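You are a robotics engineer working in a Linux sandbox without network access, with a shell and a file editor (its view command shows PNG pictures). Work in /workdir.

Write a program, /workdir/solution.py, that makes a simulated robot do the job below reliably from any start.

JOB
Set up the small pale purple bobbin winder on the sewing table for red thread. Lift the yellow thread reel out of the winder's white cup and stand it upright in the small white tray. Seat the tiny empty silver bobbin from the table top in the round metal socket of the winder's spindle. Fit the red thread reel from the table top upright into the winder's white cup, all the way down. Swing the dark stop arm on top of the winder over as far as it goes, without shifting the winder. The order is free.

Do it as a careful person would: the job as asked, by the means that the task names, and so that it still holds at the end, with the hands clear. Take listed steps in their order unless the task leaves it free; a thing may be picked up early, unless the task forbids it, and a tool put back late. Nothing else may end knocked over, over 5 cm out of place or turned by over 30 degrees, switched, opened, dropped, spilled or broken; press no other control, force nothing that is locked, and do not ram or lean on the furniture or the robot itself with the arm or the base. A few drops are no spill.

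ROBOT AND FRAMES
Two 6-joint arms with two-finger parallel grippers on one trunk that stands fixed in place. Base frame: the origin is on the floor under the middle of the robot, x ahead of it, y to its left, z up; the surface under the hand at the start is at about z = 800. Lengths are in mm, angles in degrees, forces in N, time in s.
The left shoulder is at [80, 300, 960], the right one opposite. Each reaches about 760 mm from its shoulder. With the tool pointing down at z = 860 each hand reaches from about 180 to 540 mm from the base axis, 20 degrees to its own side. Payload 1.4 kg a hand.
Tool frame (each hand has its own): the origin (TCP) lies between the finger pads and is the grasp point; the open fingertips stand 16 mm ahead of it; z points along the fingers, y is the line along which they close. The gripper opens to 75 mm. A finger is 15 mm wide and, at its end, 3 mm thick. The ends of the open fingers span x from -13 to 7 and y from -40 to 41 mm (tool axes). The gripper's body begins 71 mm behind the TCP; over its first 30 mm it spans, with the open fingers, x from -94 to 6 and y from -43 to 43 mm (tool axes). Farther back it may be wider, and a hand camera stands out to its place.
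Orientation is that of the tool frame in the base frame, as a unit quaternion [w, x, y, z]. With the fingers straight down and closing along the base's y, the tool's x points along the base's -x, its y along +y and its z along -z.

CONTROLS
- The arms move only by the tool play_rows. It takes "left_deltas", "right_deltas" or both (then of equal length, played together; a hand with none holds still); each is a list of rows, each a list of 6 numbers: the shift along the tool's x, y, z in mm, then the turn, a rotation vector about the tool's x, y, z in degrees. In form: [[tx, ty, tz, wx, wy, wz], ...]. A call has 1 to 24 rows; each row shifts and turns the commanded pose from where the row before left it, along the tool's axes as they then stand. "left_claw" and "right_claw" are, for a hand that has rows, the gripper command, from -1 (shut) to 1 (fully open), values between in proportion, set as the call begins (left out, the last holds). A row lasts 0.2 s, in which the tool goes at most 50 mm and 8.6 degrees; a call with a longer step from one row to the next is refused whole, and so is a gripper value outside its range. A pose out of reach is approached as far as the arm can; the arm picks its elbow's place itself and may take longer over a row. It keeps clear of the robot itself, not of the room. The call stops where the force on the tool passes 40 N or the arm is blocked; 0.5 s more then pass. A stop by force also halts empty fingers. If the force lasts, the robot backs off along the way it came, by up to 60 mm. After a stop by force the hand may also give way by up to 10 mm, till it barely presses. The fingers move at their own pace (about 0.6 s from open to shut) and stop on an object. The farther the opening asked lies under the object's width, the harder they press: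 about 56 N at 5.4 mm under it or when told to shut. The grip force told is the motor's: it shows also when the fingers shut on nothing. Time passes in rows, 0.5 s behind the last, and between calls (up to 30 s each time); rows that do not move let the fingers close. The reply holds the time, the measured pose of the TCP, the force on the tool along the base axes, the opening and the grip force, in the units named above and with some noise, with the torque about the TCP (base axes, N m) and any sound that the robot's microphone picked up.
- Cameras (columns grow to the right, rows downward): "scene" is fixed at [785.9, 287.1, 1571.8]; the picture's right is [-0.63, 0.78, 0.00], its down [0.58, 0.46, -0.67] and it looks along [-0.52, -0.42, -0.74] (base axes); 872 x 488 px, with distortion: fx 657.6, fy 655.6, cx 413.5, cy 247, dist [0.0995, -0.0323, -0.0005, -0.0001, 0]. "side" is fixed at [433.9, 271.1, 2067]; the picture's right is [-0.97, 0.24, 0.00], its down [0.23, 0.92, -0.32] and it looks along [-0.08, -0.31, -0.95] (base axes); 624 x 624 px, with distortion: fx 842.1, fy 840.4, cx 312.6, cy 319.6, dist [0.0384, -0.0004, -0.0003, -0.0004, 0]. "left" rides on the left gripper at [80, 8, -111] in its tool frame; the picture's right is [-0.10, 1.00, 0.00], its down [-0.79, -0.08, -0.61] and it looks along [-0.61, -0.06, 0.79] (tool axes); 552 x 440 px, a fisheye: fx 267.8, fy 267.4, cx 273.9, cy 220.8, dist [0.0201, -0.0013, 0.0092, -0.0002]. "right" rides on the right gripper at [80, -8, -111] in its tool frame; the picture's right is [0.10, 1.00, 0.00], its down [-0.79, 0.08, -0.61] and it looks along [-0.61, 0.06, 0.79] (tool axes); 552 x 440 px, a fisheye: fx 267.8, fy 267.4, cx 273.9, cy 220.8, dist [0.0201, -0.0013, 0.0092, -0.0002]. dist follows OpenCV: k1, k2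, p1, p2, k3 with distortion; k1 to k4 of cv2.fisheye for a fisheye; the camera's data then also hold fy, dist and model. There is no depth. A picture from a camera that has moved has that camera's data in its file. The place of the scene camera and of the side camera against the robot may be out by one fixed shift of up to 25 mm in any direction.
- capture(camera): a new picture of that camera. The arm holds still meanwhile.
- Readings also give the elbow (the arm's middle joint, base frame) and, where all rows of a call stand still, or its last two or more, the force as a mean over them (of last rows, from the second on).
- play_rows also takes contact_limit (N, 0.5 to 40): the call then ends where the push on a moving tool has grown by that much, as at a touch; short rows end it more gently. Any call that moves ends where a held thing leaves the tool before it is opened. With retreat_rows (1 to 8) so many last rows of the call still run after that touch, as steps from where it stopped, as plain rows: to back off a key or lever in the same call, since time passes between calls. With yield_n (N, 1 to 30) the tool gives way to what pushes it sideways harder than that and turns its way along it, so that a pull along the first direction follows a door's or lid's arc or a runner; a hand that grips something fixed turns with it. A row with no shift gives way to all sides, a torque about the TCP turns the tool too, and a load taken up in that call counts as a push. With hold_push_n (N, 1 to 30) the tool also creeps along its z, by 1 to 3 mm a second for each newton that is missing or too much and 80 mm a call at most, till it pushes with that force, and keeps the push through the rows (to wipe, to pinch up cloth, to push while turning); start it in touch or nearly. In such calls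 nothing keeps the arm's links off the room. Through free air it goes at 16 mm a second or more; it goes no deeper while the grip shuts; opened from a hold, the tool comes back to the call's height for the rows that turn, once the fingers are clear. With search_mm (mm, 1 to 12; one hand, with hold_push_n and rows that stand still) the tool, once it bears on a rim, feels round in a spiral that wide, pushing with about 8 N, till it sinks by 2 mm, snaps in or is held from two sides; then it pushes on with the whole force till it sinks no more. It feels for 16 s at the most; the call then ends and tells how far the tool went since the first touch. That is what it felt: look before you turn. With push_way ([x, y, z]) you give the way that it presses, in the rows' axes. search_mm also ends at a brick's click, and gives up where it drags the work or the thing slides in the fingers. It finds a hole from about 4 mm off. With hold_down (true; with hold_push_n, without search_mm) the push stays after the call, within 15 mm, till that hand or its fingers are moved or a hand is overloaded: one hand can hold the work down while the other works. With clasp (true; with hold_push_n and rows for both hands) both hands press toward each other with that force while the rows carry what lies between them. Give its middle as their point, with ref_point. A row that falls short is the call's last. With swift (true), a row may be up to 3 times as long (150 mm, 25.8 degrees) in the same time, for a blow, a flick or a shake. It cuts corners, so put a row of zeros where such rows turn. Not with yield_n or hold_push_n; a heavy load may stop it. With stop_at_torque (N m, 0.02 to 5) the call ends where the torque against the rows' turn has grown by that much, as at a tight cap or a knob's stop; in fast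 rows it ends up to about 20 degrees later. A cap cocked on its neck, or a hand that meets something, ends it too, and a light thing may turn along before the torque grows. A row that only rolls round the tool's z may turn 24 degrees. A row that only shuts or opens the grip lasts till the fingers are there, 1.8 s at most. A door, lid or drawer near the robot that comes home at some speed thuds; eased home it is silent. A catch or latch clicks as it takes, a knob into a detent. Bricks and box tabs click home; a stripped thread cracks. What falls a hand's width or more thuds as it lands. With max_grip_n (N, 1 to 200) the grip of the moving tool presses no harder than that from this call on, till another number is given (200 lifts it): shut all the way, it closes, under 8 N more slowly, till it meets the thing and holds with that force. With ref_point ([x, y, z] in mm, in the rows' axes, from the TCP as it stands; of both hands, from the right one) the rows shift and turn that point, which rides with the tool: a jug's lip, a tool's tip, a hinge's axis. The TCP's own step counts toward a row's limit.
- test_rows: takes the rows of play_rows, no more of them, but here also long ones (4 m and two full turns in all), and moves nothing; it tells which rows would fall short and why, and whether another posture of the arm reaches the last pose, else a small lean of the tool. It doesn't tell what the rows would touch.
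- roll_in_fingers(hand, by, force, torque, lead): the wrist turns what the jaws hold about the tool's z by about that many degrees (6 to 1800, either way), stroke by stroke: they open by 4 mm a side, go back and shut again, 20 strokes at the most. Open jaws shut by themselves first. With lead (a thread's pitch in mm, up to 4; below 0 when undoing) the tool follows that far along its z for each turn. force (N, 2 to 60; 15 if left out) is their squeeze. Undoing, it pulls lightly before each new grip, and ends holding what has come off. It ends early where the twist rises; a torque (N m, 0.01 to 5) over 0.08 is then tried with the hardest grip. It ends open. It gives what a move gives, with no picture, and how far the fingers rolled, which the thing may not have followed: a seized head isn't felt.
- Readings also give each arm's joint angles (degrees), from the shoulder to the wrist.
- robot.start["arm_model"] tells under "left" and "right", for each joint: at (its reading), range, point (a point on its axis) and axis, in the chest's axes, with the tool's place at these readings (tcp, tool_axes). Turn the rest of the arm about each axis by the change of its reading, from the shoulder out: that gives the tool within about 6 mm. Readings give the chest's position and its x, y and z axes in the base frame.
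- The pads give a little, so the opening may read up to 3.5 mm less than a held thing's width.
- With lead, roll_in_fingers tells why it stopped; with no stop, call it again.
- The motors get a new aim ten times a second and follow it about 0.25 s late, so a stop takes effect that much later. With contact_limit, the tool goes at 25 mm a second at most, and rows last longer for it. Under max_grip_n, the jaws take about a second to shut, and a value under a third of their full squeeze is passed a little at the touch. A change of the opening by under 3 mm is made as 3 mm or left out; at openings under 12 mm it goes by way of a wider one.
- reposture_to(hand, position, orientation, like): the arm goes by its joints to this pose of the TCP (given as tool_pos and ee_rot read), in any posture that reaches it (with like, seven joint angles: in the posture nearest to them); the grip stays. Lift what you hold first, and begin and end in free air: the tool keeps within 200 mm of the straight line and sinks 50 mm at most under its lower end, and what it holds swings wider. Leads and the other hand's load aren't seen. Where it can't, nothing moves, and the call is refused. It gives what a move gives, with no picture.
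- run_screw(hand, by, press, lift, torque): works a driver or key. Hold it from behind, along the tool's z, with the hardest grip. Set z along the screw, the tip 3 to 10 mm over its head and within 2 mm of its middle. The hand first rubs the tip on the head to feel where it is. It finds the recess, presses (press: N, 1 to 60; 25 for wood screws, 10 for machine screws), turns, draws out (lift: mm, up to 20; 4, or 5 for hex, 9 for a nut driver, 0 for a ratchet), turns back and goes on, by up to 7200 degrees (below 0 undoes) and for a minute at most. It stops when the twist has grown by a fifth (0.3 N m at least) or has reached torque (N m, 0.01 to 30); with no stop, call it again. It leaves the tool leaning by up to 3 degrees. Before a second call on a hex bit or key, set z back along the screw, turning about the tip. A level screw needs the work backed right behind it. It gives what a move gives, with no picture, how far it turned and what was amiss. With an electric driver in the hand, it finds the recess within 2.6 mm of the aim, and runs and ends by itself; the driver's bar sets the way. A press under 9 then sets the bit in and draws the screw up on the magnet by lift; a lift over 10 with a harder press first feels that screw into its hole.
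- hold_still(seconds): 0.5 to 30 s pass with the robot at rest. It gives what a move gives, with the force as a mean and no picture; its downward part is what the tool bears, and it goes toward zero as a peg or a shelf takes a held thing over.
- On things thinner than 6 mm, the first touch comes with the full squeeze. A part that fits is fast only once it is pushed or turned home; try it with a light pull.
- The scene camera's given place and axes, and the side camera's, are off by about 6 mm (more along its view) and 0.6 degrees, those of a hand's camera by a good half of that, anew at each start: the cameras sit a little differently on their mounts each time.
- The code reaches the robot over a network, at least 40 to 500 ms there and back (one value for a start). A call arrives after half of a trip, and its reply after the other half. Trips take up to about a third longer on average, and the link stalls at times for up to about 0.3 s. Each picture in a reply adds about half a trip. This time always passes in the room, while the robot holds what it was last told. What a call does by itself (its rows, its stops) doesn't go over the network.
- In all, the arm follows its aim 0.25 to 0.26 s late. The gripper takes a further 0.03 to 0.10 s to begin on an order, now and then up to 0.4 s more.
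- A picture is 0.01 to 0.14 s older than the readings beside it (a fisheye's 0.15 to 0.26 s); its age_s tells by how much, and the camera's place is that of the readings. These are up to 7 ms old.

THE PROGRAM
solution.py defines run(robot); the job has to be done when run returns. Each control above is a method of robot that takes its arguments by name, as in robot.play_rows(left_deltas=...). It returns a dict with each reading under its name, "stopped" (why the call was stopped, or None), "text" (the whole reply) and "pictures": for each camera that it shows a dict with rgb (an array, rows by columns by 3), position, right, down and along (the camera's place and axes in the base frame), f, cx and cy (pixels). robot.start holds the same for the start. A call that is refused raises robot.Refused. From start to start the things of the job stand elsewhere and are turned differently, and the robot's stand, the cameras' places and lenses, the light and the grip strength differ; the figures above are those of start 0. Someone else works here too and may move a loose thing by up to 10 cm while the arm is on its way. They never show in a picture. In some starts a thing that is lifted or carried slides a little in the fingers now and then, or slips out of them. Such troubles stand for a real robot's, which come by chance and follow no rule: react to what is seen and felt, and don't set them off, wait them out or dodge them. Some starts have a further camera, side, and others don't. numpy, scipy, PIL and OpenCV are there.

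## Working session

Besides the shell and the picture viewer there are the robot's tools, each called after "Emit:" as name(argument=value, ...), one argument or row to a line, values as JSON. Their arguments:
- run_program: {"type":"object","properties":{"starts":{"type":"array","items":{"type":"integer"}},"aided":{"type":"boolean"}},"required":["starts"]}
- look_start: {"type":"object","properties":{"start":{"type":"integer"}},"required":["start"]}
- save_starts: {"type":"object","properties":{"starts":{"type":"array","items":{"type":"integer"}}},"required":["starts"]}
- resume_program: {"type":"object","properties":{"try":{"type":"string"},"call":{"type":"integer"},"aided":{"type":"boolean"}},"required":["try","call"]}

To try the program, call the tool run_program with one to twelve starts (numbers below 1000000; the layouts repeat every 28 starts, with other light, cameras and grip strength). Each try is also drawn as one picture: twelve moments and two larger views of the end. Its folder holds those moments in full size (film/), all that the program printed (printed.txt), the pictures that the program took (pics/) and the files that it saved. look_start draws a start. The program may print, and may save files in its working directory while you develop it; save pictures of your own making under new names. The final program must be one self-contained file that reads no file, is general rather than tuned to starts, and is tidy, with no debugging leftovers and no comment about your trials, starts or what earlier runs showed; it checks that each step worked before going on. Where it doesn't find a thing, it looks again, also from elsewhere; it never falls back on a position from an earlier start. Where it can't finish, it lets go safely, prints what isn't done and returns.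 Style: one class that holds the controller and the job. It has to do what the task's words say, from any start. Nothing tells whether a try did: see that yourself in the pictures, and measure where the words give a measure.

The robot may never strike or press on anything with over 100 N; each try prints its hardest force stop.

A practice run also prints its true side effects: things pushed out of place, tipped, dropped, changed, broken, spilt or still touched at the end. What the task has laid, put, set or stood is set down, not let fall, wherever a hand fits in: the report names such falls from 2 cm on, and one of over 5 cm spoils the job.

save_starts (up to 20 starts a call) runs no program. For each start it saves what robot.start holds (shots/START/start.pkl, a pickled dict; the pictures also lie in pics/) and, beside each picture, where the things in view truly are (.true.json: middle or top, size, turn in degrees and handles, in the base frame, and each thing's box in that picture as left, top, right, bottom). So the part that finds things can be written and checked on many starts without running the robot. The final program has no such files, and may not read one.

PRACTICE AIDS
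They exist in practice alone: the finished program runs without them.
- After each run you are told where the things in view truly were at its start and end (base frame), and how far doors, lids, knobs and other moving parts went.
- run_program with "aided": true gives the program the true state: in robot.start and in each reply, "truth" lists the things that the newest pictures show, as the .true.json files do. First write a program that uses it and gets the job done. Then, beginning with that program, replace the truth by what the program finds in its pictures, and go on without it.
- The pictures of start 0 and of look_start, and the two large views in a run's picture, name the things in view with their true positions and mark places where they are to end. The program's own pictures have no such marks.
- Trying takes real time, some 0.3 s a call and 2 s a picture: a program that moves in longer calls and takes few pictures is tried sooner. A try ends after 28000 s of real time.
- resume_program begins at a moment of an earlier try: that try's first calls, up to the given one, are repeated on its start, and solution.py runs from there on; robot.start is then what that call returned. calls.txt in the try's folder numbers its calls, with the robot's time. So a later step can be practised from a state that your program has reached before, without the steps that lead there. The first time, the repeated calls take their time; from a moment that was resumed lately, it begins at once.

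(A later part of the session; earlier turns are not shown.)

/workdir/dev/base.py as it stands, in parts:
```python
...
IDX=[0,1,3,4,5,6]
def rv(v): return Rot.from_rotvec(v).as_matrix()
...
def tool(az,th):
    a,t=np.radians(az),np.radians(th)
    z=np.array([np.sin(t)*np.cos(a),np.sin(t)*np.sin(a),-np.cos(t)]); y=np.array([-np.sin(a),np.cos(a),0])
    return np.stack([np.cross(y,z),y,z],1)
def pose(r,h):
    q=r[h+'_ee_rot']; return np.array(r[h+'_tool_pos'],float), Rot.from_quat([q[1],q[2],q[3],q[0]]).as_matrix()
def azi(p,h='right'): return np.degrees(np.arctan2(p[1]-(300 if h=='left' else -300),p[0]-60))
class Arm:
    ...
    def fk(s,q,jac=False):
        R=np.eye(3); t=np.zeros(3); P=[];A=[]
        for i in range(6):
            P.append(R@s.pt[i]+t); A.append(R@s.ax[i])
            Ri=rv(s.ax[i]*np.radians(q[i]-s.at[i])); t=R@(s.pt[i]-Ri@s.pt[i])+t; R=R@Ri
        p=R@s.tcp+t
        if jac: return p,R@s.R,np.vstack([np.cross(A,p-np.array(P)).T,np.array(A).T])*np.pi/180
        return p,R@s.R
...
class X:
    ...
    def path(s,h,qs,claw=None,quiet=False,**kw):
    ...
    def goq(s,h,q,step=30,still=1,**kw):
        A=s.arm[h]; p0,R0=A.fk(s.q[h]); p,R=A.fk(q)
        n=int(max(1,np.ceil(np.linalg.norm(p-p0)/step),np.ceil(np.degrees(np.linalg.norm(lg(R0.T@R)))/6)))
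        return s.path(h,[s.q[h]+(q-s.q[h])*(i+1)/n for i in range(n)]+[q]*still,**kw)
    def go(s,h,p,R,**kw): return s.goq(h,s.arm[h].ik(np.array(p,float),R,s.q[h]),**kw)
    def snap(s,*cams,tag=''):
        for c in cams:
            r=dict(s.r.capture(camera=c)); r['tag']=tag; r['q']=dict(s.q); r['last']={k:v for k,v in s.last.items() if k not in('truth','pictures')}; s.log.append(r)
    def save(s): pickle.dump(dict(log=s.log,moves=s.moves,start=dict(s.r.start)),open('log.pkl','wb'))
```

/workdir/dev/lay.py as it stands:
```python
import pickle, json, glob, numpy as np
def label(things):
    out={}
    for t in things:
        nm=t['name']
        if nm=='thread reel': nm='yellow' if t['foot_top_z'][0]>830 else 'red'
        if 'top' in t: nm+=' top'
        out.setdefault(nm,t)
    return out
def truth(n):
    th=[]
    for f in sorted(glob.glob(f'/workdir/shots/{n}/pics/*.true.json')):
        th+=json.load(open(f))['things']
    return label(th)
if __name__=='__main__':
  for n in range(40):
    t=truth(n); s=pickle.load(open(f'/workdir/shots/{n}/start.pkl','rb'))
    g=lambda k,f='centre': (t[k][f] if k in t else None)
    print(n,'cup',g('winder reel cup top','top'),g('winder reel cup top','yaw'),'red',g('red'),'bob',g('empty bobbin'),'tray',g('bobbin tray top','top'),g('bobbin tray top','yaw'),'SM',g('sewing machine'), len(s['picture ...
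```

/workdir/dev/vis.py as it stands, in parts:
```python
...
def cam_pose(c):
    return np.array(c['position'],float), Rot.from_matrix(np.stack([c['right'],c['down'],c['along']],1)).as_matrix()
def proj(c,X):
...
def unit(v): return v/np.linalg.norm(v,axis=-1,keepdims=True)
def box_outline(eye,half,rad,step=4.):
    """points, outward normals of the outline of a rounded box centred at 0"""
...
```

```bash
cd /workdir; cat dev/base.py > solution.py; cat >> solution.py <<'E'
def label(things):
    out={}
    for t in things:
        nm=t['name']
        if nm=='thread reel': nm='yellow' if t['foot_top_z'][0]>830 else 'red'
        if 'top' in t: nm+=' top'
        out.setdefault(nm,t)
    return out
def run(robot):
    x=X(robot); T=label(robot.start['truth'])
    S=np.array(T['winder spindle top']['top']); B=np.array(T['empty bobbin']['centre']); Rd=np.array(T['red']['centre']); Tr=np.array(T['bobbin tray top']['top'])
    def at(p,th,back=0,da=0,cams=('right',),h='right',tag='',**kw):
        p=np.array(p,float); a=np.radians(azi(p,h)); p[:2]-=back*np.array([np.cos(a),np.sin(a)])
        x.go(h,p,tool(azi(p,h)+da,th),quiet=True,still=4,**kw); x.snap(*cams,tag=tag)
    at([397,-298,980],10)
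    for p,th in [((420,-200,1000),15),((440,-120,1000),15),((400,-20,1000),15)]: at(p,th)
    for d,th,da in [((-120,-30,100),15,0),((-70,-20,72),22,0),((-50,-20,42),30,0),((-30,-10,42),40,0),((0,0,42),40,0),((0,0,27),40,0),((0,0,92),40,0),((0,0,92),40,-25),((-20,-40,70),40,20),((-50,50,92),40,0),((-50,50,42),40,0),((-30,70,90),38,-30),((-10,0,60),35,0)]:
        at(S+d,th,da=da,tag='w')
    for k in range(5):
        x.last=robot.hold_still(seconds=1.0); print(x.last['right_tool_pos'],x.last['right_joint angles'],x.last['right_force'])
    for w in (0,-.45,-1,1): at(S+(-10,0,60),35,claw=w,tag='claw')
    q0=x.q['right'].copy()
    for d in [(0,1,0,0),(0,2,0,0),(0,0,0,0),(0,0,2,0),(0,0,0,0),(0,0,0,3),(0,0,0,0),(2,0,0,0),(0,0,0,0)]:
        x.goq('right',q0+np.r_[d,0,0],quiet=True,still=4); x.snap('right',tag='small')
    for d in [(0,0,0,0,3,0),(0,0,0,0,0,0),(0,0,0,0,0,4),(0,0,0,0,0,0)]:
        x.goq('right',q0+np.array(d),quiet=True,still=4); x.snap('right',tag='small')
    at(S+(-80,0,110),40,cams=())
    at(B+(0,0,150),40,back=40,tag='b'); at(B+(0,0,70),40,back=20,tag='b'); at(B+(0,0,35),40,tag='b'); at(B+(0,0,150),40,back=40,tag='b')
    at(Tr+(0,0,150),40,tag='t'); at(Tr+(0,0,60),40,tag='t'); at(Tr+(0,0,170),40,tag='t')
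    at(Rd+(0,0,130),40,tag='r'); at(Rd+(0,0,60),40,tag='r'); at(Rd+(0,0,130),40,tag='r')
    at([400,200,980],20,h='left',cams=('left',)); at([420,60,980],25,h='left',cams=('left',)); at(S+(-120,90,90),40,h='left',cams=('left',))
    x.save()
E
```

```text
(no output)
```

Emit:
run_program(
  starts=[0,5,8],
  aided=true,
)

```text
start 0: the program ran to its end; ended at 117 s after 100 calls; force stops 0; side effects: none; picture: runs/005_start0/film.png
truly, at the start (base frame, mm): thread reel middle [590.0, -35.0, 883.0], turned 90.0 degrees; bobbin tray top [420.0, -110.0, 803.0], turned 90.0 degrees; empty bobbin middle [409.0, 121.0, 806.0], turned 16.0 degrees; winder spindle top [590.0, -110.0, 858.0], turned -90.0 degrees; thread reel middle [495.0, -304.0, 828.0], turned -20.0 degrees; winder reel cup top [590.0, -35.0, 855.0], turned -90.0 degrees; bobbin winder stop arm middle [580.0, -153.0, 867.0], turned to 0.0 degrees (shut 0.0, open 25.0); sewing machine power switch middle [535.0, 190.0, 832.0], turned to -0.0 degrees (shut 0.0, open 24.0); wound bobbin middle [575.0, 350.0, 866.0], turned 90.0 degrees; bobbin winder power switch middle [520.0, -145.0, 829.0], turned to -0.0 degrees (shut 0.0, open 24.0); bobbin tray middle [420.0, -110.0, 807.0], turned 90.0 degrees; sewing machine stitch dial middle [590.0, 210.0, 940.0], turned to -60.0 degrees (shut -60.0, open 60.0); sewing machine middle [642.0, 378.0, 953.0], turned -90.0 degrees; sewing machine speed dial middle [590.0, 205.0, 1040.0], turned to -60.0 degrees (shut -60.0, open 60.0); bobbin winder spindle middle [590.0, -110.0, 858.0], turned to -0.0 degrees (shut 0.0, open 360.0); bobbin winder middle [580.0, -90.0, 834.0], turned -90.0 degrees
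truly, at the end (base frame, mm): thread reel middle [590.0, -35.0, 883.0], turned 90.0 degrees; bobbin tray top [420.0, -110.0, 803.0], turned 90.0 degrees; empty bobbin middle [409.0, 121.0, 806.0], turned 16.0 degrees; winder spindle top [590.0, -110.0, 858.0], turned -90.0 degrees; thread reel middle [495.0, -304.0, 828.0], turned -20.0 degrees; winder reel cup top [590.0, -35.0, 855.0], turned -90.0 degrees; bobbin winder stop arm middle [580.0, -153.0, 867.0], turned to 0.0 degrees (shut 0.0, open 25.0); bobbin winder spindle middle [590.0, -110.0, 858.0], turned to -0.0 degrees (shut 0.0, open 360.0); bobbin tray middle [420.0, -110.0, 807.0], turned 90.0 degrees; bobbin winder middle [580.0, -90.0, 834.0], turned -90.0 degrees; bobbin winder power switch middle [520.0, -145.0, 829.0], turned to -0.0 degrees (shut 0.0, open 24.0); sewing machine handwheel middle [650.0, 135.0, 1030.0], turned to 0.0 degrees (shut 0.0, open 360.0); sewing machine power switch middle [535.0, 190.0, 832.0], turned to -0.0 degrees (shut 0.0, open 24.0); sewing machine stitch dial middle [590.0, 210.0, 940.0], turned to -60.0 degrees (shut -60.0, open 60.0); sewing machine speed dial middle [590.0, 205.0, 1040.0], turned to -60.0 degrees (shut -60.0, open 60.0); bobbin winder cord middle [762.0, -156.0, 826.0]
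truly, parts that move: bobbin winder stop arm turns from 0 (shut) to 25 (open) degrees: 0 at the start, 0 to 0 on the way, 0 at the end; sewing machine power switch turns from 0 (shut) to 24 (open) degrees: -0 at the start, -0 to -0 on the way, -0 at the end; bobbin winder power switch turns from 0 (shut) to 24 (open) degrees: -0 at the start, -0 to -0 on the way, -0 at the end; sewing machine stitch dial turns from -60 (shut) to 60 (open) degrees: -60 at the start, -60 to -60 on the way, -60 at the end; sewing machine speed dial turns from -60 (shut) to 60 (open) degrees: -60 at the start, -60 to -60 on the way, -60 at the end; bobbin winder spindle turns from 0 (shut) to 360 (open) degrees: -0 at the start, -0 to -0 on the way, -0 at the end; sewing machine start key slides from 0 (shut) to 3 (open) mm: -0 at the start, -0 to -0 on the way, -0 at the end; sewing machine handwheel turns from 0 (shut) to 360 (open) degrees: 0 at the start, 0 to 0 on the way, 0 at the end
[579.6, -110.5, 912.1] [20.1, 43.6, 0.0, 63.7, 38.3, 90.1, 0.3] [5.3, 3.2, 0.5]
[579.6, -110.5, 912.1] [20.0, 43.6, 0.0, 63.7, 38.3, 90.1, 0.3] [5.8, 2.5, 1.5]
[579.5, -110.6, 912.1] [20.0, 43.6, 0.0, 63.7, 38.3, 90.1, 0.3] [5.2, 2.6, 0.8]
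[579.5, -110.6, 912.2] [20.0, 43.6, 0.0, 63.7, 38.3, 90.1, 0.3] [4.3, 2.3, 1.1]
[579.5, -110.7, 912.2] [20.0, 43.6, 0.0, 63.8, 38.3, 90.1, 0.3] [4.5, 1.9, 1.3]

start 5: the program ran to its end; ended at 141 s after 100 calls; force stops 0; side effects: none; picture: runs/005_start5/film.png
truly, at the start (base frame, mm): thread reel middle [540.0, -35.0, 883.0], turned 90.0 degrees; bobbin tray top [370.0, -110.0, 803.0], turned 90.0 degrees; empty bobbin middle [440.0, -57.0, 806.0], turned -75.0 degrees; winder spindle top [540.0, -110.0, 858.0], turned -90.0 degrees; thread reel middle [392.0, -244.0, 828.0], turned -64.0 degrees; winder reel cup top [540.0, -35.0, 855.0], turned -90.0 degrees; bobbin winder stop arm middle [530.0, -153.0, 867.0], turned to 0.0 degrees (shut 0.0, open 25.0); wound bobbin middle [525.0, 350.0, 866.0], turned 90.0 degrees; sewing machine power switch middle [485.0, 190.0, 832.0], turned to -0.0 degrees (shut 0.0, open 24.0); sewing machine stitch dial middle [540.0, 210.0, 940.0], turned to -60.0 degrees (shut -60.0, open 60.0); bobbin winder power switch middle [470.0, -145.0, 829.0], turned to -0.0 degrees (shut 0.0, open 24.0); bobbin tray middle [370.0, -110.0, 807.0], turned 90.0 degrees; sewing machine middle [592.0, 378.0, 953.0], turned -90.0 degrees; sewing machine speed dial middle [540.0, 205.0, 1040.0], turned to -60.0 degrees (shut -60.0, open 60.0); bobbin winder spindle middle [540.0, -110.0, 858.0], turned to -0.0 degrees (shut 0.0, open 360.0); sewing machine start key middle [548.0, 480.0, 975.0], slid to -0.0 (shut 0.0, open 3.0)
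truly, at the end (base frame, mm): thread reel middle [540.0, -35.0, 883.0], turned 90.0 degrees; bobbin tray top [370.0, -110.0, 803.0], turned 90.0 degrees; empty bobbin middle [440.0, -57.0, 806.0], turned -75.0 degrees; winder spindle top [540.0, -110.0, 858.0], turned -90.0 degrees; thread reel middle [392.0, -244.0, 828.0], turned -64.0 degrees; winder reel cup top [540.0, -35.0, 855.0], turned -90.0 degrees; bobbin winder stop arm middle [530.0, -151.0, 867.0], turned to 3.3 degrees (shut 0.0, open 25.0); bobbin winder spindle middle [540.0, -110.0, 858.0], turned to 0.0 degrees (shut 0.0, open 360.0); bobbin winder power switch middle [470.0, -145.0, 829.0], turned to -0.0 degrees (shut 0.0, open 24.0); bobbin tray middle [370.0, -110.0, 807.0], turned 90.0 degrees; bobbin winder middle [530.0, -90.0, 834.0], turned -90.0 degrees; sewing machine handwheel middle [600.0, 135.0, 1030.0], turned to 0.0 degrees (shut 0.0, open 360.0); sewing machine power switch middle [485.0, 190.0, 832.0], turned to -0.0 degrees (shut 0.0, open 24.0); sewing machine stitch dial middle [540.0, 210.0, 940.0], turned to -60.0 degrees (shut -60.0, open 60.0); sewing machine speed dial middle [540.0, 205.0, 1040.0], turned to -60.0 degrees (shut -60.0, open 60.0); bobbin winder cord middle [712.0, -156.0, 826.0]
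truly, parts that move: bobbin winder stop arm turns from 0 (shut) to 25 (open) degrees: 0 at the start, 0 to 3.3 on the way, 3.3 at the end; sewing machine power switch turns from 0 (shut) to 24 (open) degrees: -0 at the start, -0 to -0 on the way, -0 at the end; sewing machine stitch dial turns from -60 (shut) to 60 (open) degrees: -60 at the start, -60 to -60 on the way, -60 at the end; bobbin winder power switch turns from 0 (shut) to 24 (open) degrees: -0 at the start, -0 to -0 on the way, -0 at the end; sewing machine speed dial turns from -60 (shut) to 60 (open) degrees: -60 at the start, -60 to -60 on the way, -60 at the end; bobbin winder spindle turns from 0 (shut) to 360 (open) degrees: -0 at the start, -0 to -0 on the way, 0 at the end; sewing machine start key slides from 0 (shut) to 3 (open) mm: -0 at the start, -0 to -0 on the way, -0 at the end; sewing machine handwheel turns from 0 (shut) to 360 (open) degrees: 0 at the start, 0 to 0 on the way, 0 at the end
[529.0, -109.7, 913.5] [22.2, 31.7, 0.0, 83.0, 30.8, 90.4, 0.3] [2.7, 1.0, -1.3]
[529.0, -109.7, 913.6] [22.2, 31.7, 0.0, 83.0, 30.8, 90.4, 0.3] [1.9, 0.6, -0.5]
[529.0, -109.7, 913.6] [22.2, 31.7, 0.0, 83.0, 30.8, 90.4, 0.3] [2.1, 1.1, -0.3]
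[529.0, -109.7, 913.7] [22.2, 31.7, 0.0, 83.0, 30.8, 90.4, 0.3] [2.2, 1.0, -0.7]
[529.0, -109.7, 913.8] [22.2, 31.7, 0.0, 83.0, 30.8, 90.4, 0.3] [1.5, -0.2, 0.3]

start 8: the program ran to its end; ended at 109 s after 100 calls; force stops 0; side effects: none; picture: runs/005_start8/film.png
truly, at the start (base frame, mm): thread reel middle [590.0, -85.0, 883.0], turned 90.0 degrees; bobbin tray top [420.0, -160.0, 803.0], turned 90.0 degrees; empty bobbin middle [434.0, 74.0, 806.0], turned -15.0 degrees; winder spindle top [590.0, -160.0, 858.0], turned -90.0 degrees; thread reel middle [609.0, -293.0, 828.0], turned -131.0 degrees; winder reel cup top [590.0, -85.0, 855.0], turned -90.0 degrees; bobbin winder stop arm middle [580.0, -203.0, 867.0], turned to 0.0 degrees (shut 0.0, open 25.0); bobbin tray middle [420.0, -160.0, 807.0], turned 90.0 degrees; bobbin winder power switch middle [520.0, -195.0, 829.0], turned to -0.0 degrees (shut 0.0, open 24.0); wound bobbin middle [575.0, 300.0, 866.0], turned 90.0 degrees; sewing machine power switch middle [535.0, 140.0, 832.0], turned to -0.0 degrees (shut 0.0, open 24.0); bobbin winder spindle middle [590.0, -160.0, 858.0], turned to -0.0 degrees (shut 0.0, open 360.0); sewing machine stitch dial middle [590.0, 160.0, 940.0], turned to -60.0 degrees (shut -60.0, open 60.0); sewing machine middle [642.0, 328.0, 953.0], turned -90.0 degrees; bobbin winder middle [580.0, -140.0, 834.0], turned -90.0 degrees; sewing machine start key middle [598.0, 430.0, 975.0], slid to -0.0 (shut 0.0, open 3.0)
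truly, at the end (base frame, mm): thread reel middle [590.0, -85.0, 883.0], turned 90.0 degrees; bobbin tray top [420.0, -160.0, 803.0], turned 90.0 degrees; empty bobbin middle [392.0, 143.0, 806.0], turned -18.0 degrees; winder spindle top [590.0, -160.0, 858.0], turned -90.0 degrees; thread reel middle [609.0, -293.0, 828.0], turned -131.0 degrees; winder reel cup top [590.0, -85.0, 855.0], turned -90.0 degrees; bobbin winder stop arm middle [580.0, -202.0, 867.0], turned to 3.0 degrees (shut 0.0, open 25.0); bobbin winder spindle middle [590.0, -160.0, 858.0], turned to -0.0 degrees (shut 0.0, open 360.0); bobbin winder power switch middle [520.0, -195.0, 829.0], turned to -0.0 degrees (shut 0.0, open 24.0); bobbin winder middle [580.0, -140.0, 834.0], turned -90.0 degrees; bobbin tray middle [420.0, -160.0, 807.0], turned 90.0 degrees; bobbin winder cord middle [762.0, -206.0, 826.0]; bobbin winder plug middle [800.0, -250.0, 821.0], turned 90.0 degrees; sewing machine power switch middle [535.0, 140.0, 832.0], turned to -0.0 degrees (shut 0.0, open 24.0); sewing machine handwheel middle [650.0, 85.0, 1030.0], turned to 0.0 degrees (shut 0.0, open 360.0); sewing machine stitch dial middle [590.0, 160.0, 940.0], turned to -60.0 degrees (shut -60.0, open 60.0)
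truly, parts that move: bobbin winder stop arm turns from 0 (shut) to 25 (open) degrees: 0 at the start, 0 to 3 on the way, 3 at the end; bobbin winder power switch turns from 0 (shut) to 24 (open) degrees: -0 at the start, -0 to -0 on the way, -0 at the end; sewing machine power switch turns from 0 (shut) to 24 (open) degrees: -0 at the start, -0 to -0 on the way, -0 at the end; bobbin winder spindle turns from 0 (shut) to 360 (open) degrees: -0 at the start, -0 to -0 on the way, -0 at the end; sewing machine stitch dial turns from -60 (shut) to 60 (open) degrees: -60 at the start, -60 to -60 on the way, -60 at the end; sewing machine start key slides from 0 (shut) to 3 (open) mm: -0 at the start, -0 to -0 on the way, -0 at the end; sewing machine needle bar slides from 0 (shut) to 18 (open) mm: -0 at the start, -0 to -0 on the way, -0 at the end; sewing machine speed dial turns from -60 (shut) to 60 (open) degrees: -60 at the start, -60 to -60 on the way, -60 at the end
[579.2, -160.9, 912.4] [15.1, 39.7, 0.0, 70.3, 36.0, 90.3, 0.1] [2.3, 1.5, 0.0]
[579.3, -161.0, 912.5] [15.1, 39.7, 0.0, 70.3, 36.0, 90.3, 0.1] [1.5, 0.8, -0.7]
[579.3, -161.0, 912.6] [15.1, 39.6, 0.0, 70.3, 36.0, 90.3, 0.1] [2.6, 0.4, 0.0]
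[579.3, -161.0, 912.7] [15.1, 39.6, 0.0, 70.3, 36.0, 90.3, 0.1] [2.4, 1.8, -0.2]
[579.3, -161.0, 912.8] [15.0, 39.6, 0.0, 70.3, 36.0, 90.3, 0.1] [1.9, 1.0, -0.4]
```

```bash
cd /workdir
cat > dev/w2.py <<'E'
import sys; sys.path.insert(0,'/workdir/dev')
from base import *
from vis import *
from lay import label
from scipy.optimize import least_squares
from scipy.sparse import lil_matrix
np.set_printoptions(precision=2)
G=dict(hx=55,hy=90,z0=2,z1=52,rad=12,dx=-55.5,dy0=-14,dy1=42,dz0=18,dz1=38,lx=-55.5,ly=60,lz=27,lr=2.3,bx=-56,by0=-65,by1=-45,bz1=43,
 sx=10,sy=-20,sr=12,sz=63,cr=20,cz=69,cri=17,rr=13.4,rz=111,ax0=-31,ax1=33,aw=5,az0=58,az1=77,arad=2,bias=0.)
import os,json
if os.path.exists('/workdir/dev/G.json'): G.update(json.load(open('/workdir/dev/G.json')))
def seg(a,b,n,m): 
    t=(np.arange(m)+1)/(m+1); return np.array(a)+t[:,None]*(np.array(b)-a), np.tile(np.array(n,float),(m,1))
def circ(c,r,a): n=np.stack([np.cos(a),np.sin(a),0*a],1); return np.array(c)+r*n,n
def model(g,eye,state=None):
    """list of (name,P,N,T?)"""
    out=[]
    c=np.array([0,0,(g['z0']+g['z1'])/2]); half=np.array([g['hx'],g['hy'],(g['z1']-g['z0'])/2])
    if state is None:
        P,N=box_outline(eye-c,half,g['rad']); core=half-g['rad']; U=(P-g['rad']*N)/core
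        ca=np.array([(g['ax0']+g['ax1'])/2,-63,(g['az0']+g['az1'])/2]); ha=np.array([(g['ax1']-g['ax0'])/2,g['aw'],(g['az1']-g['az0'])/2])
        P2,N2=box_outline(eye-ca,ha,g['arad'],3); U2=(P2-g['arad']*N2)/(ha-g['arad'])
        state=(U,N,U2,N2,eye.copy())
    U,N,U2,N2,e0=state
    out.append(('body',c+U*(half-g['rad'])+g['rad']*N,N))
    ca=np.array([(g['ax0']+g['ax1'])/2,-63,(g['az0']+g['az1'])/2]); ha=np.array([(g['ax1']-g['ax0'])/2,g['aw'],(g['az1']-g['az0'])/2])
    out.append(('arm',ca+U2*(ha-g['arad'])+g['arad']*N2,N2))
    x,y0,y1,z0,z1=[g[k] for k in('dx','dy0','dy1','dz0','dz1')]
    S=[seg((x,y0,z0),(x,y1,z0),(0,0,-1),12),seg((x,y0,z1),(x,y1,z1),(0,0,1),12),seg((x,y0,z0),(x,y0,z1),(0,-1,0),6),seg((x,y1,z0),(x,y1,z1),(0,1,0),6)]
    x,y0,y1,z1=[g[k] for k in('bx','by0','by1','bz1')]
    S+=[seg((x,y0,z1),(x,y1,z1),(0,0,1),5),seg((x,y0,20),(x,y0,z1),(0,-1,0),5)]
    out.append(('dark',np.vstack([s[0] for s in S]),np.vstack([s[1] for s in S])))
    a=np.arange(8)*np.pi/4; n=np.stack([0*a,np.cos(a),np.sin(a)],1); out.append(('led',np.array([g['lx'],g['ly'],g['lz']])+g['lr']*n,n))
    a=np.arange(28)*np.pi/14; out.append(('sock',)+circ((g['sx'],g['sy'],g['sz']),g['sr'],a))
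    ph=np.arctan2(e0[1]-55,e0[0]-10); d=np.hypot(e0[1]-55,e0[0]-10); w=np.arccos(g['rr']/d)
    z=np.linspace(76,104,8); Ps=[];Ns=[]
    for s in(-1,1):
        n=np.array([np.cos(ph+s*w),np.sin(ph+s*w),0]); Ps.append(np.array([10,55,0])+g['rr']*n+z[:,None]*[0,0,1]); Ns.append(np.tile(n,(8,1)))
    out.append(('reel',np.vstack(Ps),np.vstack(Ns)))
    out.append(('cupin',)+circ((10,55,g['cz']),g['cri'],ph+np.linspace(-1.2,1.2,12)))
    return out,state
def tang(nm,P,N,eye):
    if nm in('body','arm','reel'): return np.cross(N,P-eye)
    if nm in('dark','led'): return np.cross(N,[1,0,0])
    return np.cross(N,[0,0,1])
CH=dict(body=([0,0,1],-1,25),arm=([.33,.34,.33],1,30),dark=([.33,.34,.33],1,40),led=([.33,.34,.33],1,30),sock=([.33,.34,.33],1,12),reel=([0,0,1],1,15),cupin=([0,0,1],1,25))
FM=cv2.imread('/workdir/dev/fmask.png',0)
def search(v,g,L):
    c=v['c']; p,R=v['p'],v['R']; M,v['state']=model(g,p); T=[];NN=[];OK=[];nms=[]
    for nm,P,N in M:
        u=proj(c,(P-p)@R); t=unit(proj(c,(P+.01*unit(tang(nm,P,N,p))-p)@R)-u); n=np.stack([t[:,1],-t[:,0]],1)
        n*=np.sign(((proj(c,(P+.01*N-p)@R)-u)*n).sum(1))[:,None]
        s=np.arange(-L-1,L+1.01,.25); q=u[:,None]+s[None,:,None]*n[:,None]; w,pol,th=CH[nm]
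        val=map_coordinates(c['rgb']@np.array(w,float),[q[...,1],q[...,0]],order=3,mode='nearest')
        d=pol*(val[:,8:]-val[:,:-8]); k=d[:,1:-1].argmax(1)+1; i=np.arange(len(k)); a,b,e=d[i,k-1],d[i,k],d[i,k+1]
        ok=(b>th*.6)&(b>=a)&(b>=e); off=s[k+4]+.25*np.clip(.5*(a-e)/(a-2*b+e-1e-9),-1,1); t=u+n*off[:,None]
        ok&=map_coordinates(v['fm'],[t[:,1],t[:,0]],order=0,cval=1)==0
        T.append(t);NN.append(n);OK.append(ok);nms+=[nm]*len(ok)
    v['t'],v['n'],v['ok'],v['nm']=np.vstack(T),np.vstack(NN),np.concatenate(OK),np.array(nms)
    v['pol']=np.array([CH[n][1] for n in nms])
def res(v,g,p,R):
    P=np.vstack([m[1] for m in model(g,p,v['state'])[0]])
    return (((proj(v['c'],(P-p)@R)-v['t'])*v['n']).sum(1)+g['bias']*v['pol'])[v['ok']]
def move(v,x):
    Q=rv(x[3:]/200); return v['tcp']+x[:3]+Q@(v['p0']-v['tcp']),Q@v['R0']
def fit(v,g,Ls,use=None,pr=.03):
    for L in Ls:
        search(v,g,L)
        if use: v['ok']&=np.isin(v['nm'],use)
        r=least_squares(lambda x:np.r_[res(v,g,*move(v,x)),x*pr],v['x'],loss='cauchy',f_scale=max(.4,L/5)); v['x']=r.x; v['p'],v['R']=move(v,r.x)
    e=res(v,g,v['p'],v['R']); return (abs(e)<.7).sum()
def views(run):
    D=pickle.load(open(f'/workdir/runs/{run}/log.pkl','rb')); O=np.array(label(D['start']['truth'])['winder spindle top']['top'])-[10,-20,58]; V=[]
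    ims=[l['pictures']['right']['rgb'].max(2) for l in D['log'] if 'right' in l['pictures'] and l['tag']!='claw']
    for i,l in enumerate(D['log']):
        h=list(l['pictures'])[0]; c=l['pictures'][h]; p,R=cam_pose(c)
        fm=cv2.dilate((np.percentile(ims,85,axis=0)<55).astype(np.uint8),np.ones((9,9)))
        V.append(dict(c=c,p0=p-O,R0=R,p=p-O,R=R,tcp=pose(l['last'],h)[0]-O,x=np.zeros(6),fm=fm,l=l,h=h,run=run,i=i,O=O))
    return V
def draw(v,k=3):
    a=cv2.resize(np.ascontiguousarray(v['c']['rgb'][...,::-1]),None,fx=k,fy=k,interpolation=cv2.INTER_CUBIC)
    P=np.vstack([m[1] for m in model(G,v['p'],v['state'])[0]]); u=proj(v['c'],(P-v['p'])@v['R'])
    for q,t,ok in zip(u,v['t'],v['ok']):
        cv2.circle(a,tuple(int(z) for z in (q+.5)*k),1,(0,255,0),-1)
        if ok: cv2.circle(a,tuple(int(z) for z in (t+.5)*k),1,(0,0,255),-1)
    return a
if __name__=='__main__':
    A=[]
    for run in('005_start0','005_start5','005_start8'):
        V=views(run); last=None
        for v in V:
            if v['l']['tag'] not in('w','small','') or v['h']!='right' or v['i']<1: continue
            best=None; rng=np.random.default_rng(0)
            for tr in range(12 if last is None else 2):
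                v['x']=(np.zeros(6) if last is None else last)+(tr>0)*rng.normal(0,1,6)*[3,3,3,8,8,8]; v['p'],v['R']=move(v,v['x'])
                n=fit(v,G,(14,8),('body','dark'),.2); n=fit(v,G,(5,3))
                if best is None or n>best[0]: best=(n,v['x'].copy())
            v['x']=last=best[1]; v['p'],v['R']=move(v,v['x']); n=fit(v,G,(3,)); print(run,v['i'],n,v['ok'].sum(),v['x']*[1,1,1,.286,.286,.286]); A.append(v)
    pickle.dump(A,open('/workdir/dev/A.pkl','wb'))
    cv2.imwrite('/workdir/dev/m.png',draw(A[7],4)[0:1000,500:2000])
E
time python3 dev/w2.py | awk 'NR%3==0'
```

```text
005_start0 3 248 297 [ 2.85 -4.09  7.93 -0.85 -0.9   5.49]
005_start0 6 197 240 [-3.75 -0.47  3.14 -3.54 -0.82  4.5 ]
005_start0 9 175 245 [-4.89 -1.71  2.29 -4.35 -1.33  3.71]
005_start0 12 179 266 [-2.78 -1.9   2.45 -4.09 -2.49  3.8 ]
005_start0 15 166 246 [-4.44 -2.23  3.48 -3.37  0.65  3.94]
005_start0 22 189 251 [-3.59 -1.62  2.43 -3.82 -0.94  4.15]
005_start0 25 183 251 [-3.7  -1.17  1.69 -3.79 -1.    4.21]
005_start0 28 185 266 [-2.43 -3.72  1.33 -3.54 -1.    4.04]
005_start0 31 181 249 [-3.51 -1.29  1.72 -3.88 -1.    4.09]
005_start5 1 213 262 [-3.84  5.4   3.7   0.35 -0.01  0.05]
005_start5 4 187 245 [-4.47  3.62  1.37  0.47  0.36  0.57]
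005_start5 7 170 242 [-5.    0.16 -0.98  0.17  0.28  1.01]
005_start5 10 140 232 [-4.45 -1.23 -2.86  0.96 -0.1   1.69]
005_start5 13 174 247 [-4.17  0.47 -1.82 -0.17  0.67  0.82]
005_start5 16 178 249 [-4.51 -0.74 -2.57  0.91 -0.02  1.44]
005_start5 23 179 249 [-4.82 -0.24 -2.47  0.83  0.07  1.46]
005_start5 26 188 261 [-4.54  0.07 -1.75  0.52  0.43  1.02]
005_start5 29 182 255 [-4.82 -0.08 -2.53  0.95  0.03  1.57]
005_start5 32 174 250 [-4.58 -0.41 -2.16  0.84  0.13  1.44]
005_start8 2 207 288 [-3.03 -3.94  3.88 -0.34  1.49  1.62]
005_start8 5 202 264 [-6.35  0.82  1.05 -0.87  1.41  1.56]
005_start8 8 163 246 [-6.79 -3.93 -4.52 -0.8   1.04  1.81]
005_start8 11 101 149 [-6.28  2.5  -4.59 -1.52  1.43  1.26]
005_start8 14 160 251 [-6.81 -3.9  -2.58 -1.23  1.24  1.47]
005_start8 21 174 263 [-6.77 -2.39 -3.48 -0.28  1.17  2.18]
005_start8 24 168 254 [-6.82 -2.75 -3.43 -0.27  1.3   2.13]
005_start8 27 176 261 [-6.77 -2.58 -4.   -0.25  1.29  2.16]
005_start8 30 174 264 [-7.09 -1.54 -4.04 -0.28  1.34  2.22]
005_start8 33 175 256 [-6.87 -2.9  -4.07 -0.21  1.3   2.15][ WARN:0@0.097] global loadsave.cpp:275 findDecoder imread_('/workdir/dev/fmask.png'): can't open/read file: check file path/integrity

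real	1m7.094s
user	1m6.503s
sys	0m0.691s
```

```bash
cd /workdir; sed -i '/^FM=/d' dev/w2.py; cat > dev/w3.py <<'E'
from w2 import *
import w2
A=pickle.load(open('/workdir/dev/A.pkl','rb')); A=[v for v in A if v['i']<=17 and v['ok'].sum()>200]
keys=[k for k in G if k not in('sx','sy','rz','hy','cz')]
g=dict(G)
for it in range(5):
    for v in A: fit(v,g,(2.5,))
    # Schur-free Gauss-Newton
    for inner in range(3):
        H=np.eye(len(keys))*1e-2; b=np.zeros(len(keys)); blocks=[]
        for v in A:
            p,R=move(v,v['x']); r=res(v,g,p,R); w=1/(1+(r/.35)**2)
            Jx=np.stack([(res(v,g,*move(v,v['x']+1e-3*e))-r)/1e-3 for e in np.eye(6)],1)
            Jg=np.stack([(res(v,{**g,k:g[k]+1e-3},p,R)-r)/1e-3 for k in keys],1)
            Hx=Jx.T@(w[:,None]*Jx)+np.eye(6)*1e-3; C=Jx.T@(w[:,None]*Jg); bx=Jx.T@(w*r)+1e-3*v['x']
            H+=Jg.T@(w[:,None]*Jg)-C.T@np.linalg.solve(Hx,C); b+=Jg.T@(w*r)-C.T@np.linalg.solve(Hx,bx); blocks.append((Hx,C,bx))
        d=-np.linalg.solve(H,b)
        for k,e in zip(keys,d): g[k]+=e
        for v,(Hx,C,bx) in zip(A,blocks): v['x']=v['x']-np.linalg.solve(Hx,bx+C@d); v['p'],v['R']=move(v,v['x'])
    print({k:round(float(x),2) for k,x in g.items()}) if it in(0,4) else 0
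json.dump(g,open('/workdir/dev/G.json','w')); G.update(g)
for nm in CH:
    r=np.concatenate([res(v,g,v['p'],v['R'])[v['nm'][v['ok']]==nm] for v in A]); print(nm,len(r),np.median(r).round(2),np.median(abs(r)).round(2))
pickle.dump(A,open('/workdir/dev/A2.pkl','wb'))
cv2.imwrite('/workdir/dev/m.png',draw(A[7],4)[0:950,600:1950])
E
cd dev; time python3 w3.py
```

```text
{'hx': 55.21, 'hy': 90.0, 'z0': 3.39, 'z1': 54.38, 'rad': 12.78, 'dx': -55.65, 'dy0': -12.79, 'dy1': 42.46, 'dz0': 19.2, 'dz1': 38.87, 'lx': -55.8, 'ly': 60.05, 'lz': 28.96, 'lr': 3.23, 'bx': -55.16, 'by0': -64.36, 'by1': -45.63, 'bz1': 42.18, 'sx': 10.0, 'sy': -20.0, 'sr': 12.15, 'sz': 64.01, 'cr': 20.0, 'cz': 69.0, 'cri': 17.6, 'rr': 13.52, 'rz': 111.0, 'ax0': -30.39, 'ax1': 35.24, 'aw': 4.96, 'az0': 57.01, 'az1': 77.77, 'arad': 2.86, 'bias': -0.33}
{'hx': 55.31, 'hy': 90.0, 'z0': 3.28, 'z1': 54.4, 'rad': 12.81, 'dx': -55.74, 'dy0': -12.38, 'dy1': 42.41, 'dz0': 19.19, 'dz1': 38.66, 'lx': -55.75, 'ly': 60.15, 'lz': 28.74, 'lr': 3.28, 'bx': -55.21, 'by0': -64.0, 'by1': -44.59, 'bz1': 41.9, 'sx': 10.0, 'sy': -20.0, 'sr': 11.9, 'sz': 63.56, 'cr': 20.0, 'cz': 69.0, 'cri': 17.83, 'rr': 13.44, 'rz': 111.0, 'ax0': -29.89, 'ax1': 29.88, 'aw': 4.82, 'az0': 56.08, 'az1': 77.08, 'arad': 3.02, 'bias': -0.28}
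body 5526 0.0 0.12
arm 1801 0.0 0.19
dark 1985 -0.01 0.13
led 368 -0.15 0.32
sock 1189 -0.02 0.28
reel 463 -0.12 0.67
cupin 478 0.01 0.15
real	0m17.760s
user	0m17.809s
sys	0m0.104s
```

View /workdir/dev/m.png

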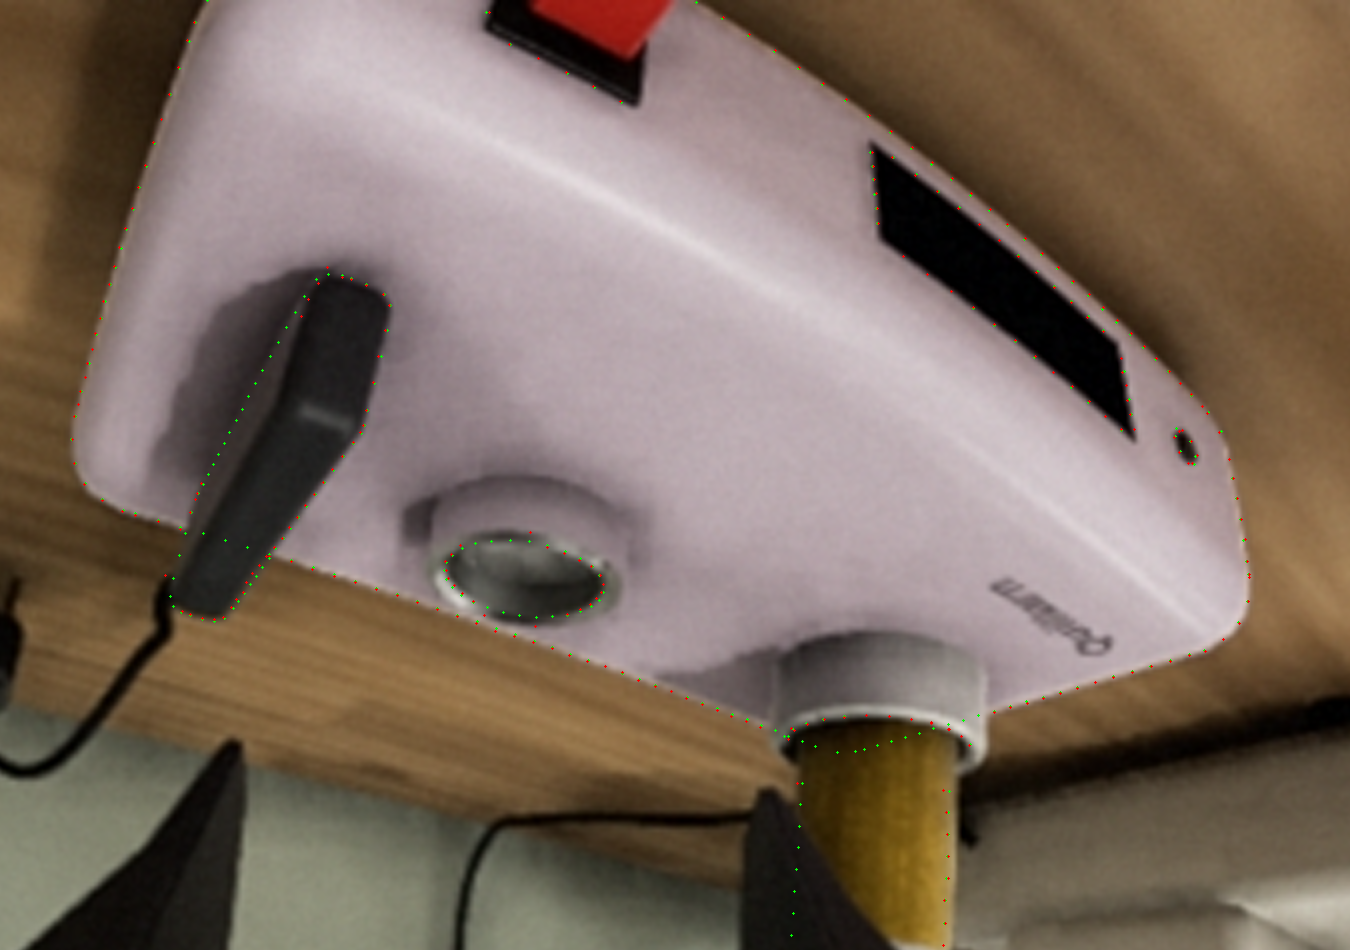

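```bash
cd /workdir/dev; cat > w4.py <<'E'
from w2 import *
A=pickle.load(open('/workdir/dev/A.pkl','rb'))
for v in A: fit(v,G,(3,2))
pickle.dump(A,open('/workdir/dev/A3.pkl','wb'))
for run in('005_start0','005_start5','005_start8'):
    D=pickle.load(open(f'/workdir/runs/{run}/log.pkl','rb')); arm=Arm(D['start'],'right'); V=[v for v in A if v['run']==run]
    for v in V:
        v['q']=np.array(v['l']['last']['right_joint angles'])[IDX]; v['J']=arm.fk(v['q'],True)[2]; v['T']=pose(v['l']['last'],'right')[1]
    def f(z):
        out=[]
        for v in V:
            d=v['J']@z[:6]; cam=v['T']@z[6:9]; rot=v['T']@np.radians(z[9:12])
            dp=d[:3]+cam+np.cross(rot,v['tcp']-v['p0'])+z[12:15]; dr=d[3:]+rot
            out.append(np.r_[v['x'][:3]-dp,np.degrees(v['x'][3:]/200-dr)*2])
        return np.r_[np.ravel(out),z[:6]*.1,z[6:9]*.1,z[9:12]*1,z[12:15]*.1]
    r=least_squares(f,np.zeros(15),loss='soft_l1'); print(run,r.x); E=r.fun[:6*len(V)].reshape(-1,6)*[1,1,1,.5,.5,.5]
    print(E.std(0))
    if run=='005_start0':
        for v,e in zip(V,E): print(v['i'],v['l']['tag'],v['ok'].sum(),v['x']*[1,1,1,.286,.286,.286],e,np.round(v['q']-v['l']['q']['right'],1))
E
python3 w4.py
```

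```text
005_start0 [ 0.05  0.1   0.34 -0.71  0.66 -5.61  3.97 -0.37 -3.78  0.01 -0.62 -0.04 -3.88  4.29  2.92]
[0.34 0.68 0.33 0.13 0.14 0.11]
1  259 [-5.11 -2.64  5.36 -1.9  -1.91  5.07] [-0.94 -0.37  0.62 -0.1  -0.48 -0.25] [-0.2 -0.3  0.4 -0.  -0.1 -0.2]
2  285 [-3.63 -2.91  5.03 -1.48 -2.15  5.12] [-0.7  -0.78  0.38  0.07 -0.4  -0.19] [ 0.1 -0.6  0.2 -0.  -0.2 -0.1]
3  296 [-1.08 -0.54  4.99 -1.47 -2.21  4.98] [ 0.25  1.08  0.33 -0.39 -0.15 -0.32] [-0.1 -0.  -1.1  0.7 -0.1 -0.1]
4 w 236 [-3.18 -2.1   4.75 -1.64 -1.78  5.36] [ 0.45  0.13  0.09 -0.06 -0.22  0.02] [-0.   1.  -0.8  0.5  0.1 -0. ]
5 w 255 [-4.56 -1.55  4.73 -2.18 -1.94  5.15] [-0.24  0.84  0.5   0.06 -0.15  0.12] [ 0.2 -0.2 -0.4  0.9 -0.   0.1]
6 w 242 [-5.15 -1.91  3.57 -2.83 -1.96  4.73] [ 0.03  0.74 -0.27 -0.02 -0.    0.06] [ 0.2  1.1 -0.5  0.6 -0.   0.1]
7 w 247 [-5.92 -3.14  3.31 -3.47 -2.33  4.03] [-0.12 -0.26  0.1   0.05 -0.1   0.02] [ 0.   0.9 -0.3  0.5 -0.1  0.2]
8 w 244 [-5.97 -2.7   3.31 -3.58 -2.24  3.96] [-0.24  0.11  0.27  0.04  0.01  0.05] [-0.  -1.   0.8 -0.3 -0.1  0.2]
9 w 246 [-6.09 -2.8   3.69 -3.58 -2.3   3.92] [-0.29  0.03  0.67  0.05 -0.04  0.04] [-0.  -0.8 -0.6  0.7 -0.1  0.2]
10 w 234 [-5.7  -3.05  2.75 -3.47 -2.23  4.11] [-0.35 -0.36 -0.37  0.04 -0.01  0.09] [ 0.1  0.9  0.2  0.  -0.1  0.2]
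11 w 208 [-7.43 -1.62  3.1  -3.69 -0.81  3.96] [ 0.27 -0.94 -0.15  0.4  -0.04  0.02] [-0.2 -0.5  0.3 -0.3 -0.3 -0.3]
12 w 267 [-3.41 -3.92  2.64 -3.01 -3.11  4.15] [ 0.25 -0.36 -0.19 -0.06 -0.08  0.14] [ 0.1  0.7 -0.1  0.1  0.1  0.3]
13 w 243 [-4.77 -3.68  3.15 -3.36 -2.54  3.96] [-0.19 -0.78  0.03 -0.13  0.12 -0.03] [-0.2  1.1 -0.2 -0.  -0.5 -0.2]
14 w 270 [-4.79 -4.44  3.68 -3.39 -2.73  3.84] [ 0.09 -1.38  0.62 -0.06 -0.03 -0.04] [-0.2 -0.5 -0.7  0.4 -0.5 -0.2]
15 w 252 [-7.14 -1.32  3.15 -3.56 -0.99  4.03] [ 0.07 -0.68 -0.24  0.29  0.04 -0.06] [-0.3 -0.6  0.5 -0.5 -0.5 -0.4]
16 w 248 [-5.22 -2.05  3.2  -3.25 -2.06  4.36] [ 0.03  0.6  -0.24 -0.04  0.05  0.04] [ 0.   0.6 -0.1  0.   0.1  0.3]
21 small 247 [-5.24 -2.47  3.7  -3.19 -2.09  4.36] [-0.02  0.19  0.26  0.01  0.03  0.04] [ 0.  -0.4  0.   0.  -0.  -0. ]
22 small 247 [-5.3  -2.74  3.95 -3.14 -2.14  4.42] [-0.09 -0.09  0.47 -0.   -0.04  0.04] [ 0.  -0.6 -0.1  0.1 -0.  -0. ]
23 small 253 [-5.11 -2.75  3.04 -3.2  -2.04  4.42] [ 0.11 -0.1  -0.43 -0.04  0.07  0.06] [ 0.   1.2 -0.2  0.1 -0.  -0. ]
24 small 256 [-4.77 -2.35  3.4  -3.06 -2.05  4.51] [ 0.42  0.31 -0.16  0.    0.03  0.07] [-0.1  0.9 -0.6  0.2 -0.1 -0. ]
25 small 255 [-5.36 -2.31  3.26 -3.19 -2.06  4.45] [-0.16  0.36 -0.21 -0.04  0.05  0.08] [-0.1  0.9 -0.1  0.5 -0.1 -0. ]
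26 small 262 [-5.06 -2.01  3.66 -3.01 -2.05  4.58] [ 0.03  0.61  0.05 -0.02  0.    0.07] [-0.1  0.8 -0.1 -0.2 -0.1 -0. ]
27 small 255 [-4.97 -2.89  3.19 -3.21 -2.07  4.35] [ 0.25 -0.22 -0.24 -0.02  0.06  0.02] [ 0.   0.8  0.1 -0.2 -0.1 -0. ]
28 small 264 [-4.37 -4.53  3.16 -3.16 -2.08  4.11] [ 0.66 -1.83 -0.28 -0.03  0.13 -0.23] [-0.2  0.7  0.2 -0.2  0.1  0.1]
29 small 251 [-5.37 -1.85  3.08 -3.22 -2.02  4.43] [-0.15  0.83 -0.34 -0.02  0.11  0.11] [ 0.1  0.7  0.1 -0.3 -0.  -0. ]
30 small 251 [-5.85 -1.5   3.35 -3.21 -1.83  4.52] [-0.4   1.01 -0.32  0.08  0.05  0.16] [ 0.   0.7  0.   0.  -0.4 -0. ]
31 small 250 [-5.17 -2.47  3.27 -3.25 -2.05  4.37] [ 0.09  0.16 -0.21 -0.04  0.03  0.03] [ 0.   0.7 -0.1  0.   0.4 -0. ]
32 small 263 [-5.35 -2.35  3.12 -3.28 -2.05  4.3 ] [ 0.17  0.21 -0.13 -0.05  0.07 -0.02] [-0.1  0.7 -0.1  0.1  0.1 -0.3]
33 small 256 [-4.76 -2.56  3.16 -3.2  -2.05  4.36] [ 0.47  0.1  -0.28 -0.02  0.07  0.02] [-0.1  0.7 -0.1  0.2 -0.   0.2]
005_start5 [-0.79  0.48 -0.9   0.14 -1.47 -1.17  2.85  4.32 -0.68  0.26 -0.61 -0.09 -7.58 -0.73 -1.19]
[0.25 0.6  0.47 0.15 0.19 0.15]
005_start8 [-0.16 -0.08  0.2   0.64 -0.45 -1.71  5.68  2.05 -4.08  0.05 -0.25 -0.06  0.98  0.32 -0.41]
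[0.26 0.88 0.35 0.12 0.18 0.13]
```

```bash
cd /workdir; cat dev/base.py > solution.py; cat >> solution.py <<'E'
def run(robot):
    x=X(robot)
    def at(p,th,az=None,cams=('right',),h='right',tag='',**kw):
        p=np.array(p,float)
        x.go(h,p,tool(azi(p,h) if az is None else az,th),quiet=True,still=4,**kw); x.snap(*cams,tag=tag)
    at([397,-298,980],10,cams=())
    at([440,-120,1000],15)
    at([400,-30,930],38,az=45,cams=(),claw=-1)
    at([400,250,960],20,h='left',cams=())
    at([330,130,930],40,az=-45,h='left',cams=('left',))
    at([350,60,930],40,az=-45,h='left',cams=('left',))
    at([400,-30,930],38,az=45,cams=('left','right'),claw=-.45)
    at([400,-30,930],38,az=45,cams=('left','right'),claw=1)
    at([400,250,960],20,h='left',cams=())
    at([400,-30,930],38,az=45,cams=(),claw=-1)
    at([480,-70,860],38)
    for z in (835,825,820,815,810,805,800,795,790):
        at([480,-70,z],38,tag='touch'); print(z,x.last['right_tool_pos'],x.last['right_force'])
    at([480,-70,900],38)
    x.save()
E
```

```text
(no output)
```

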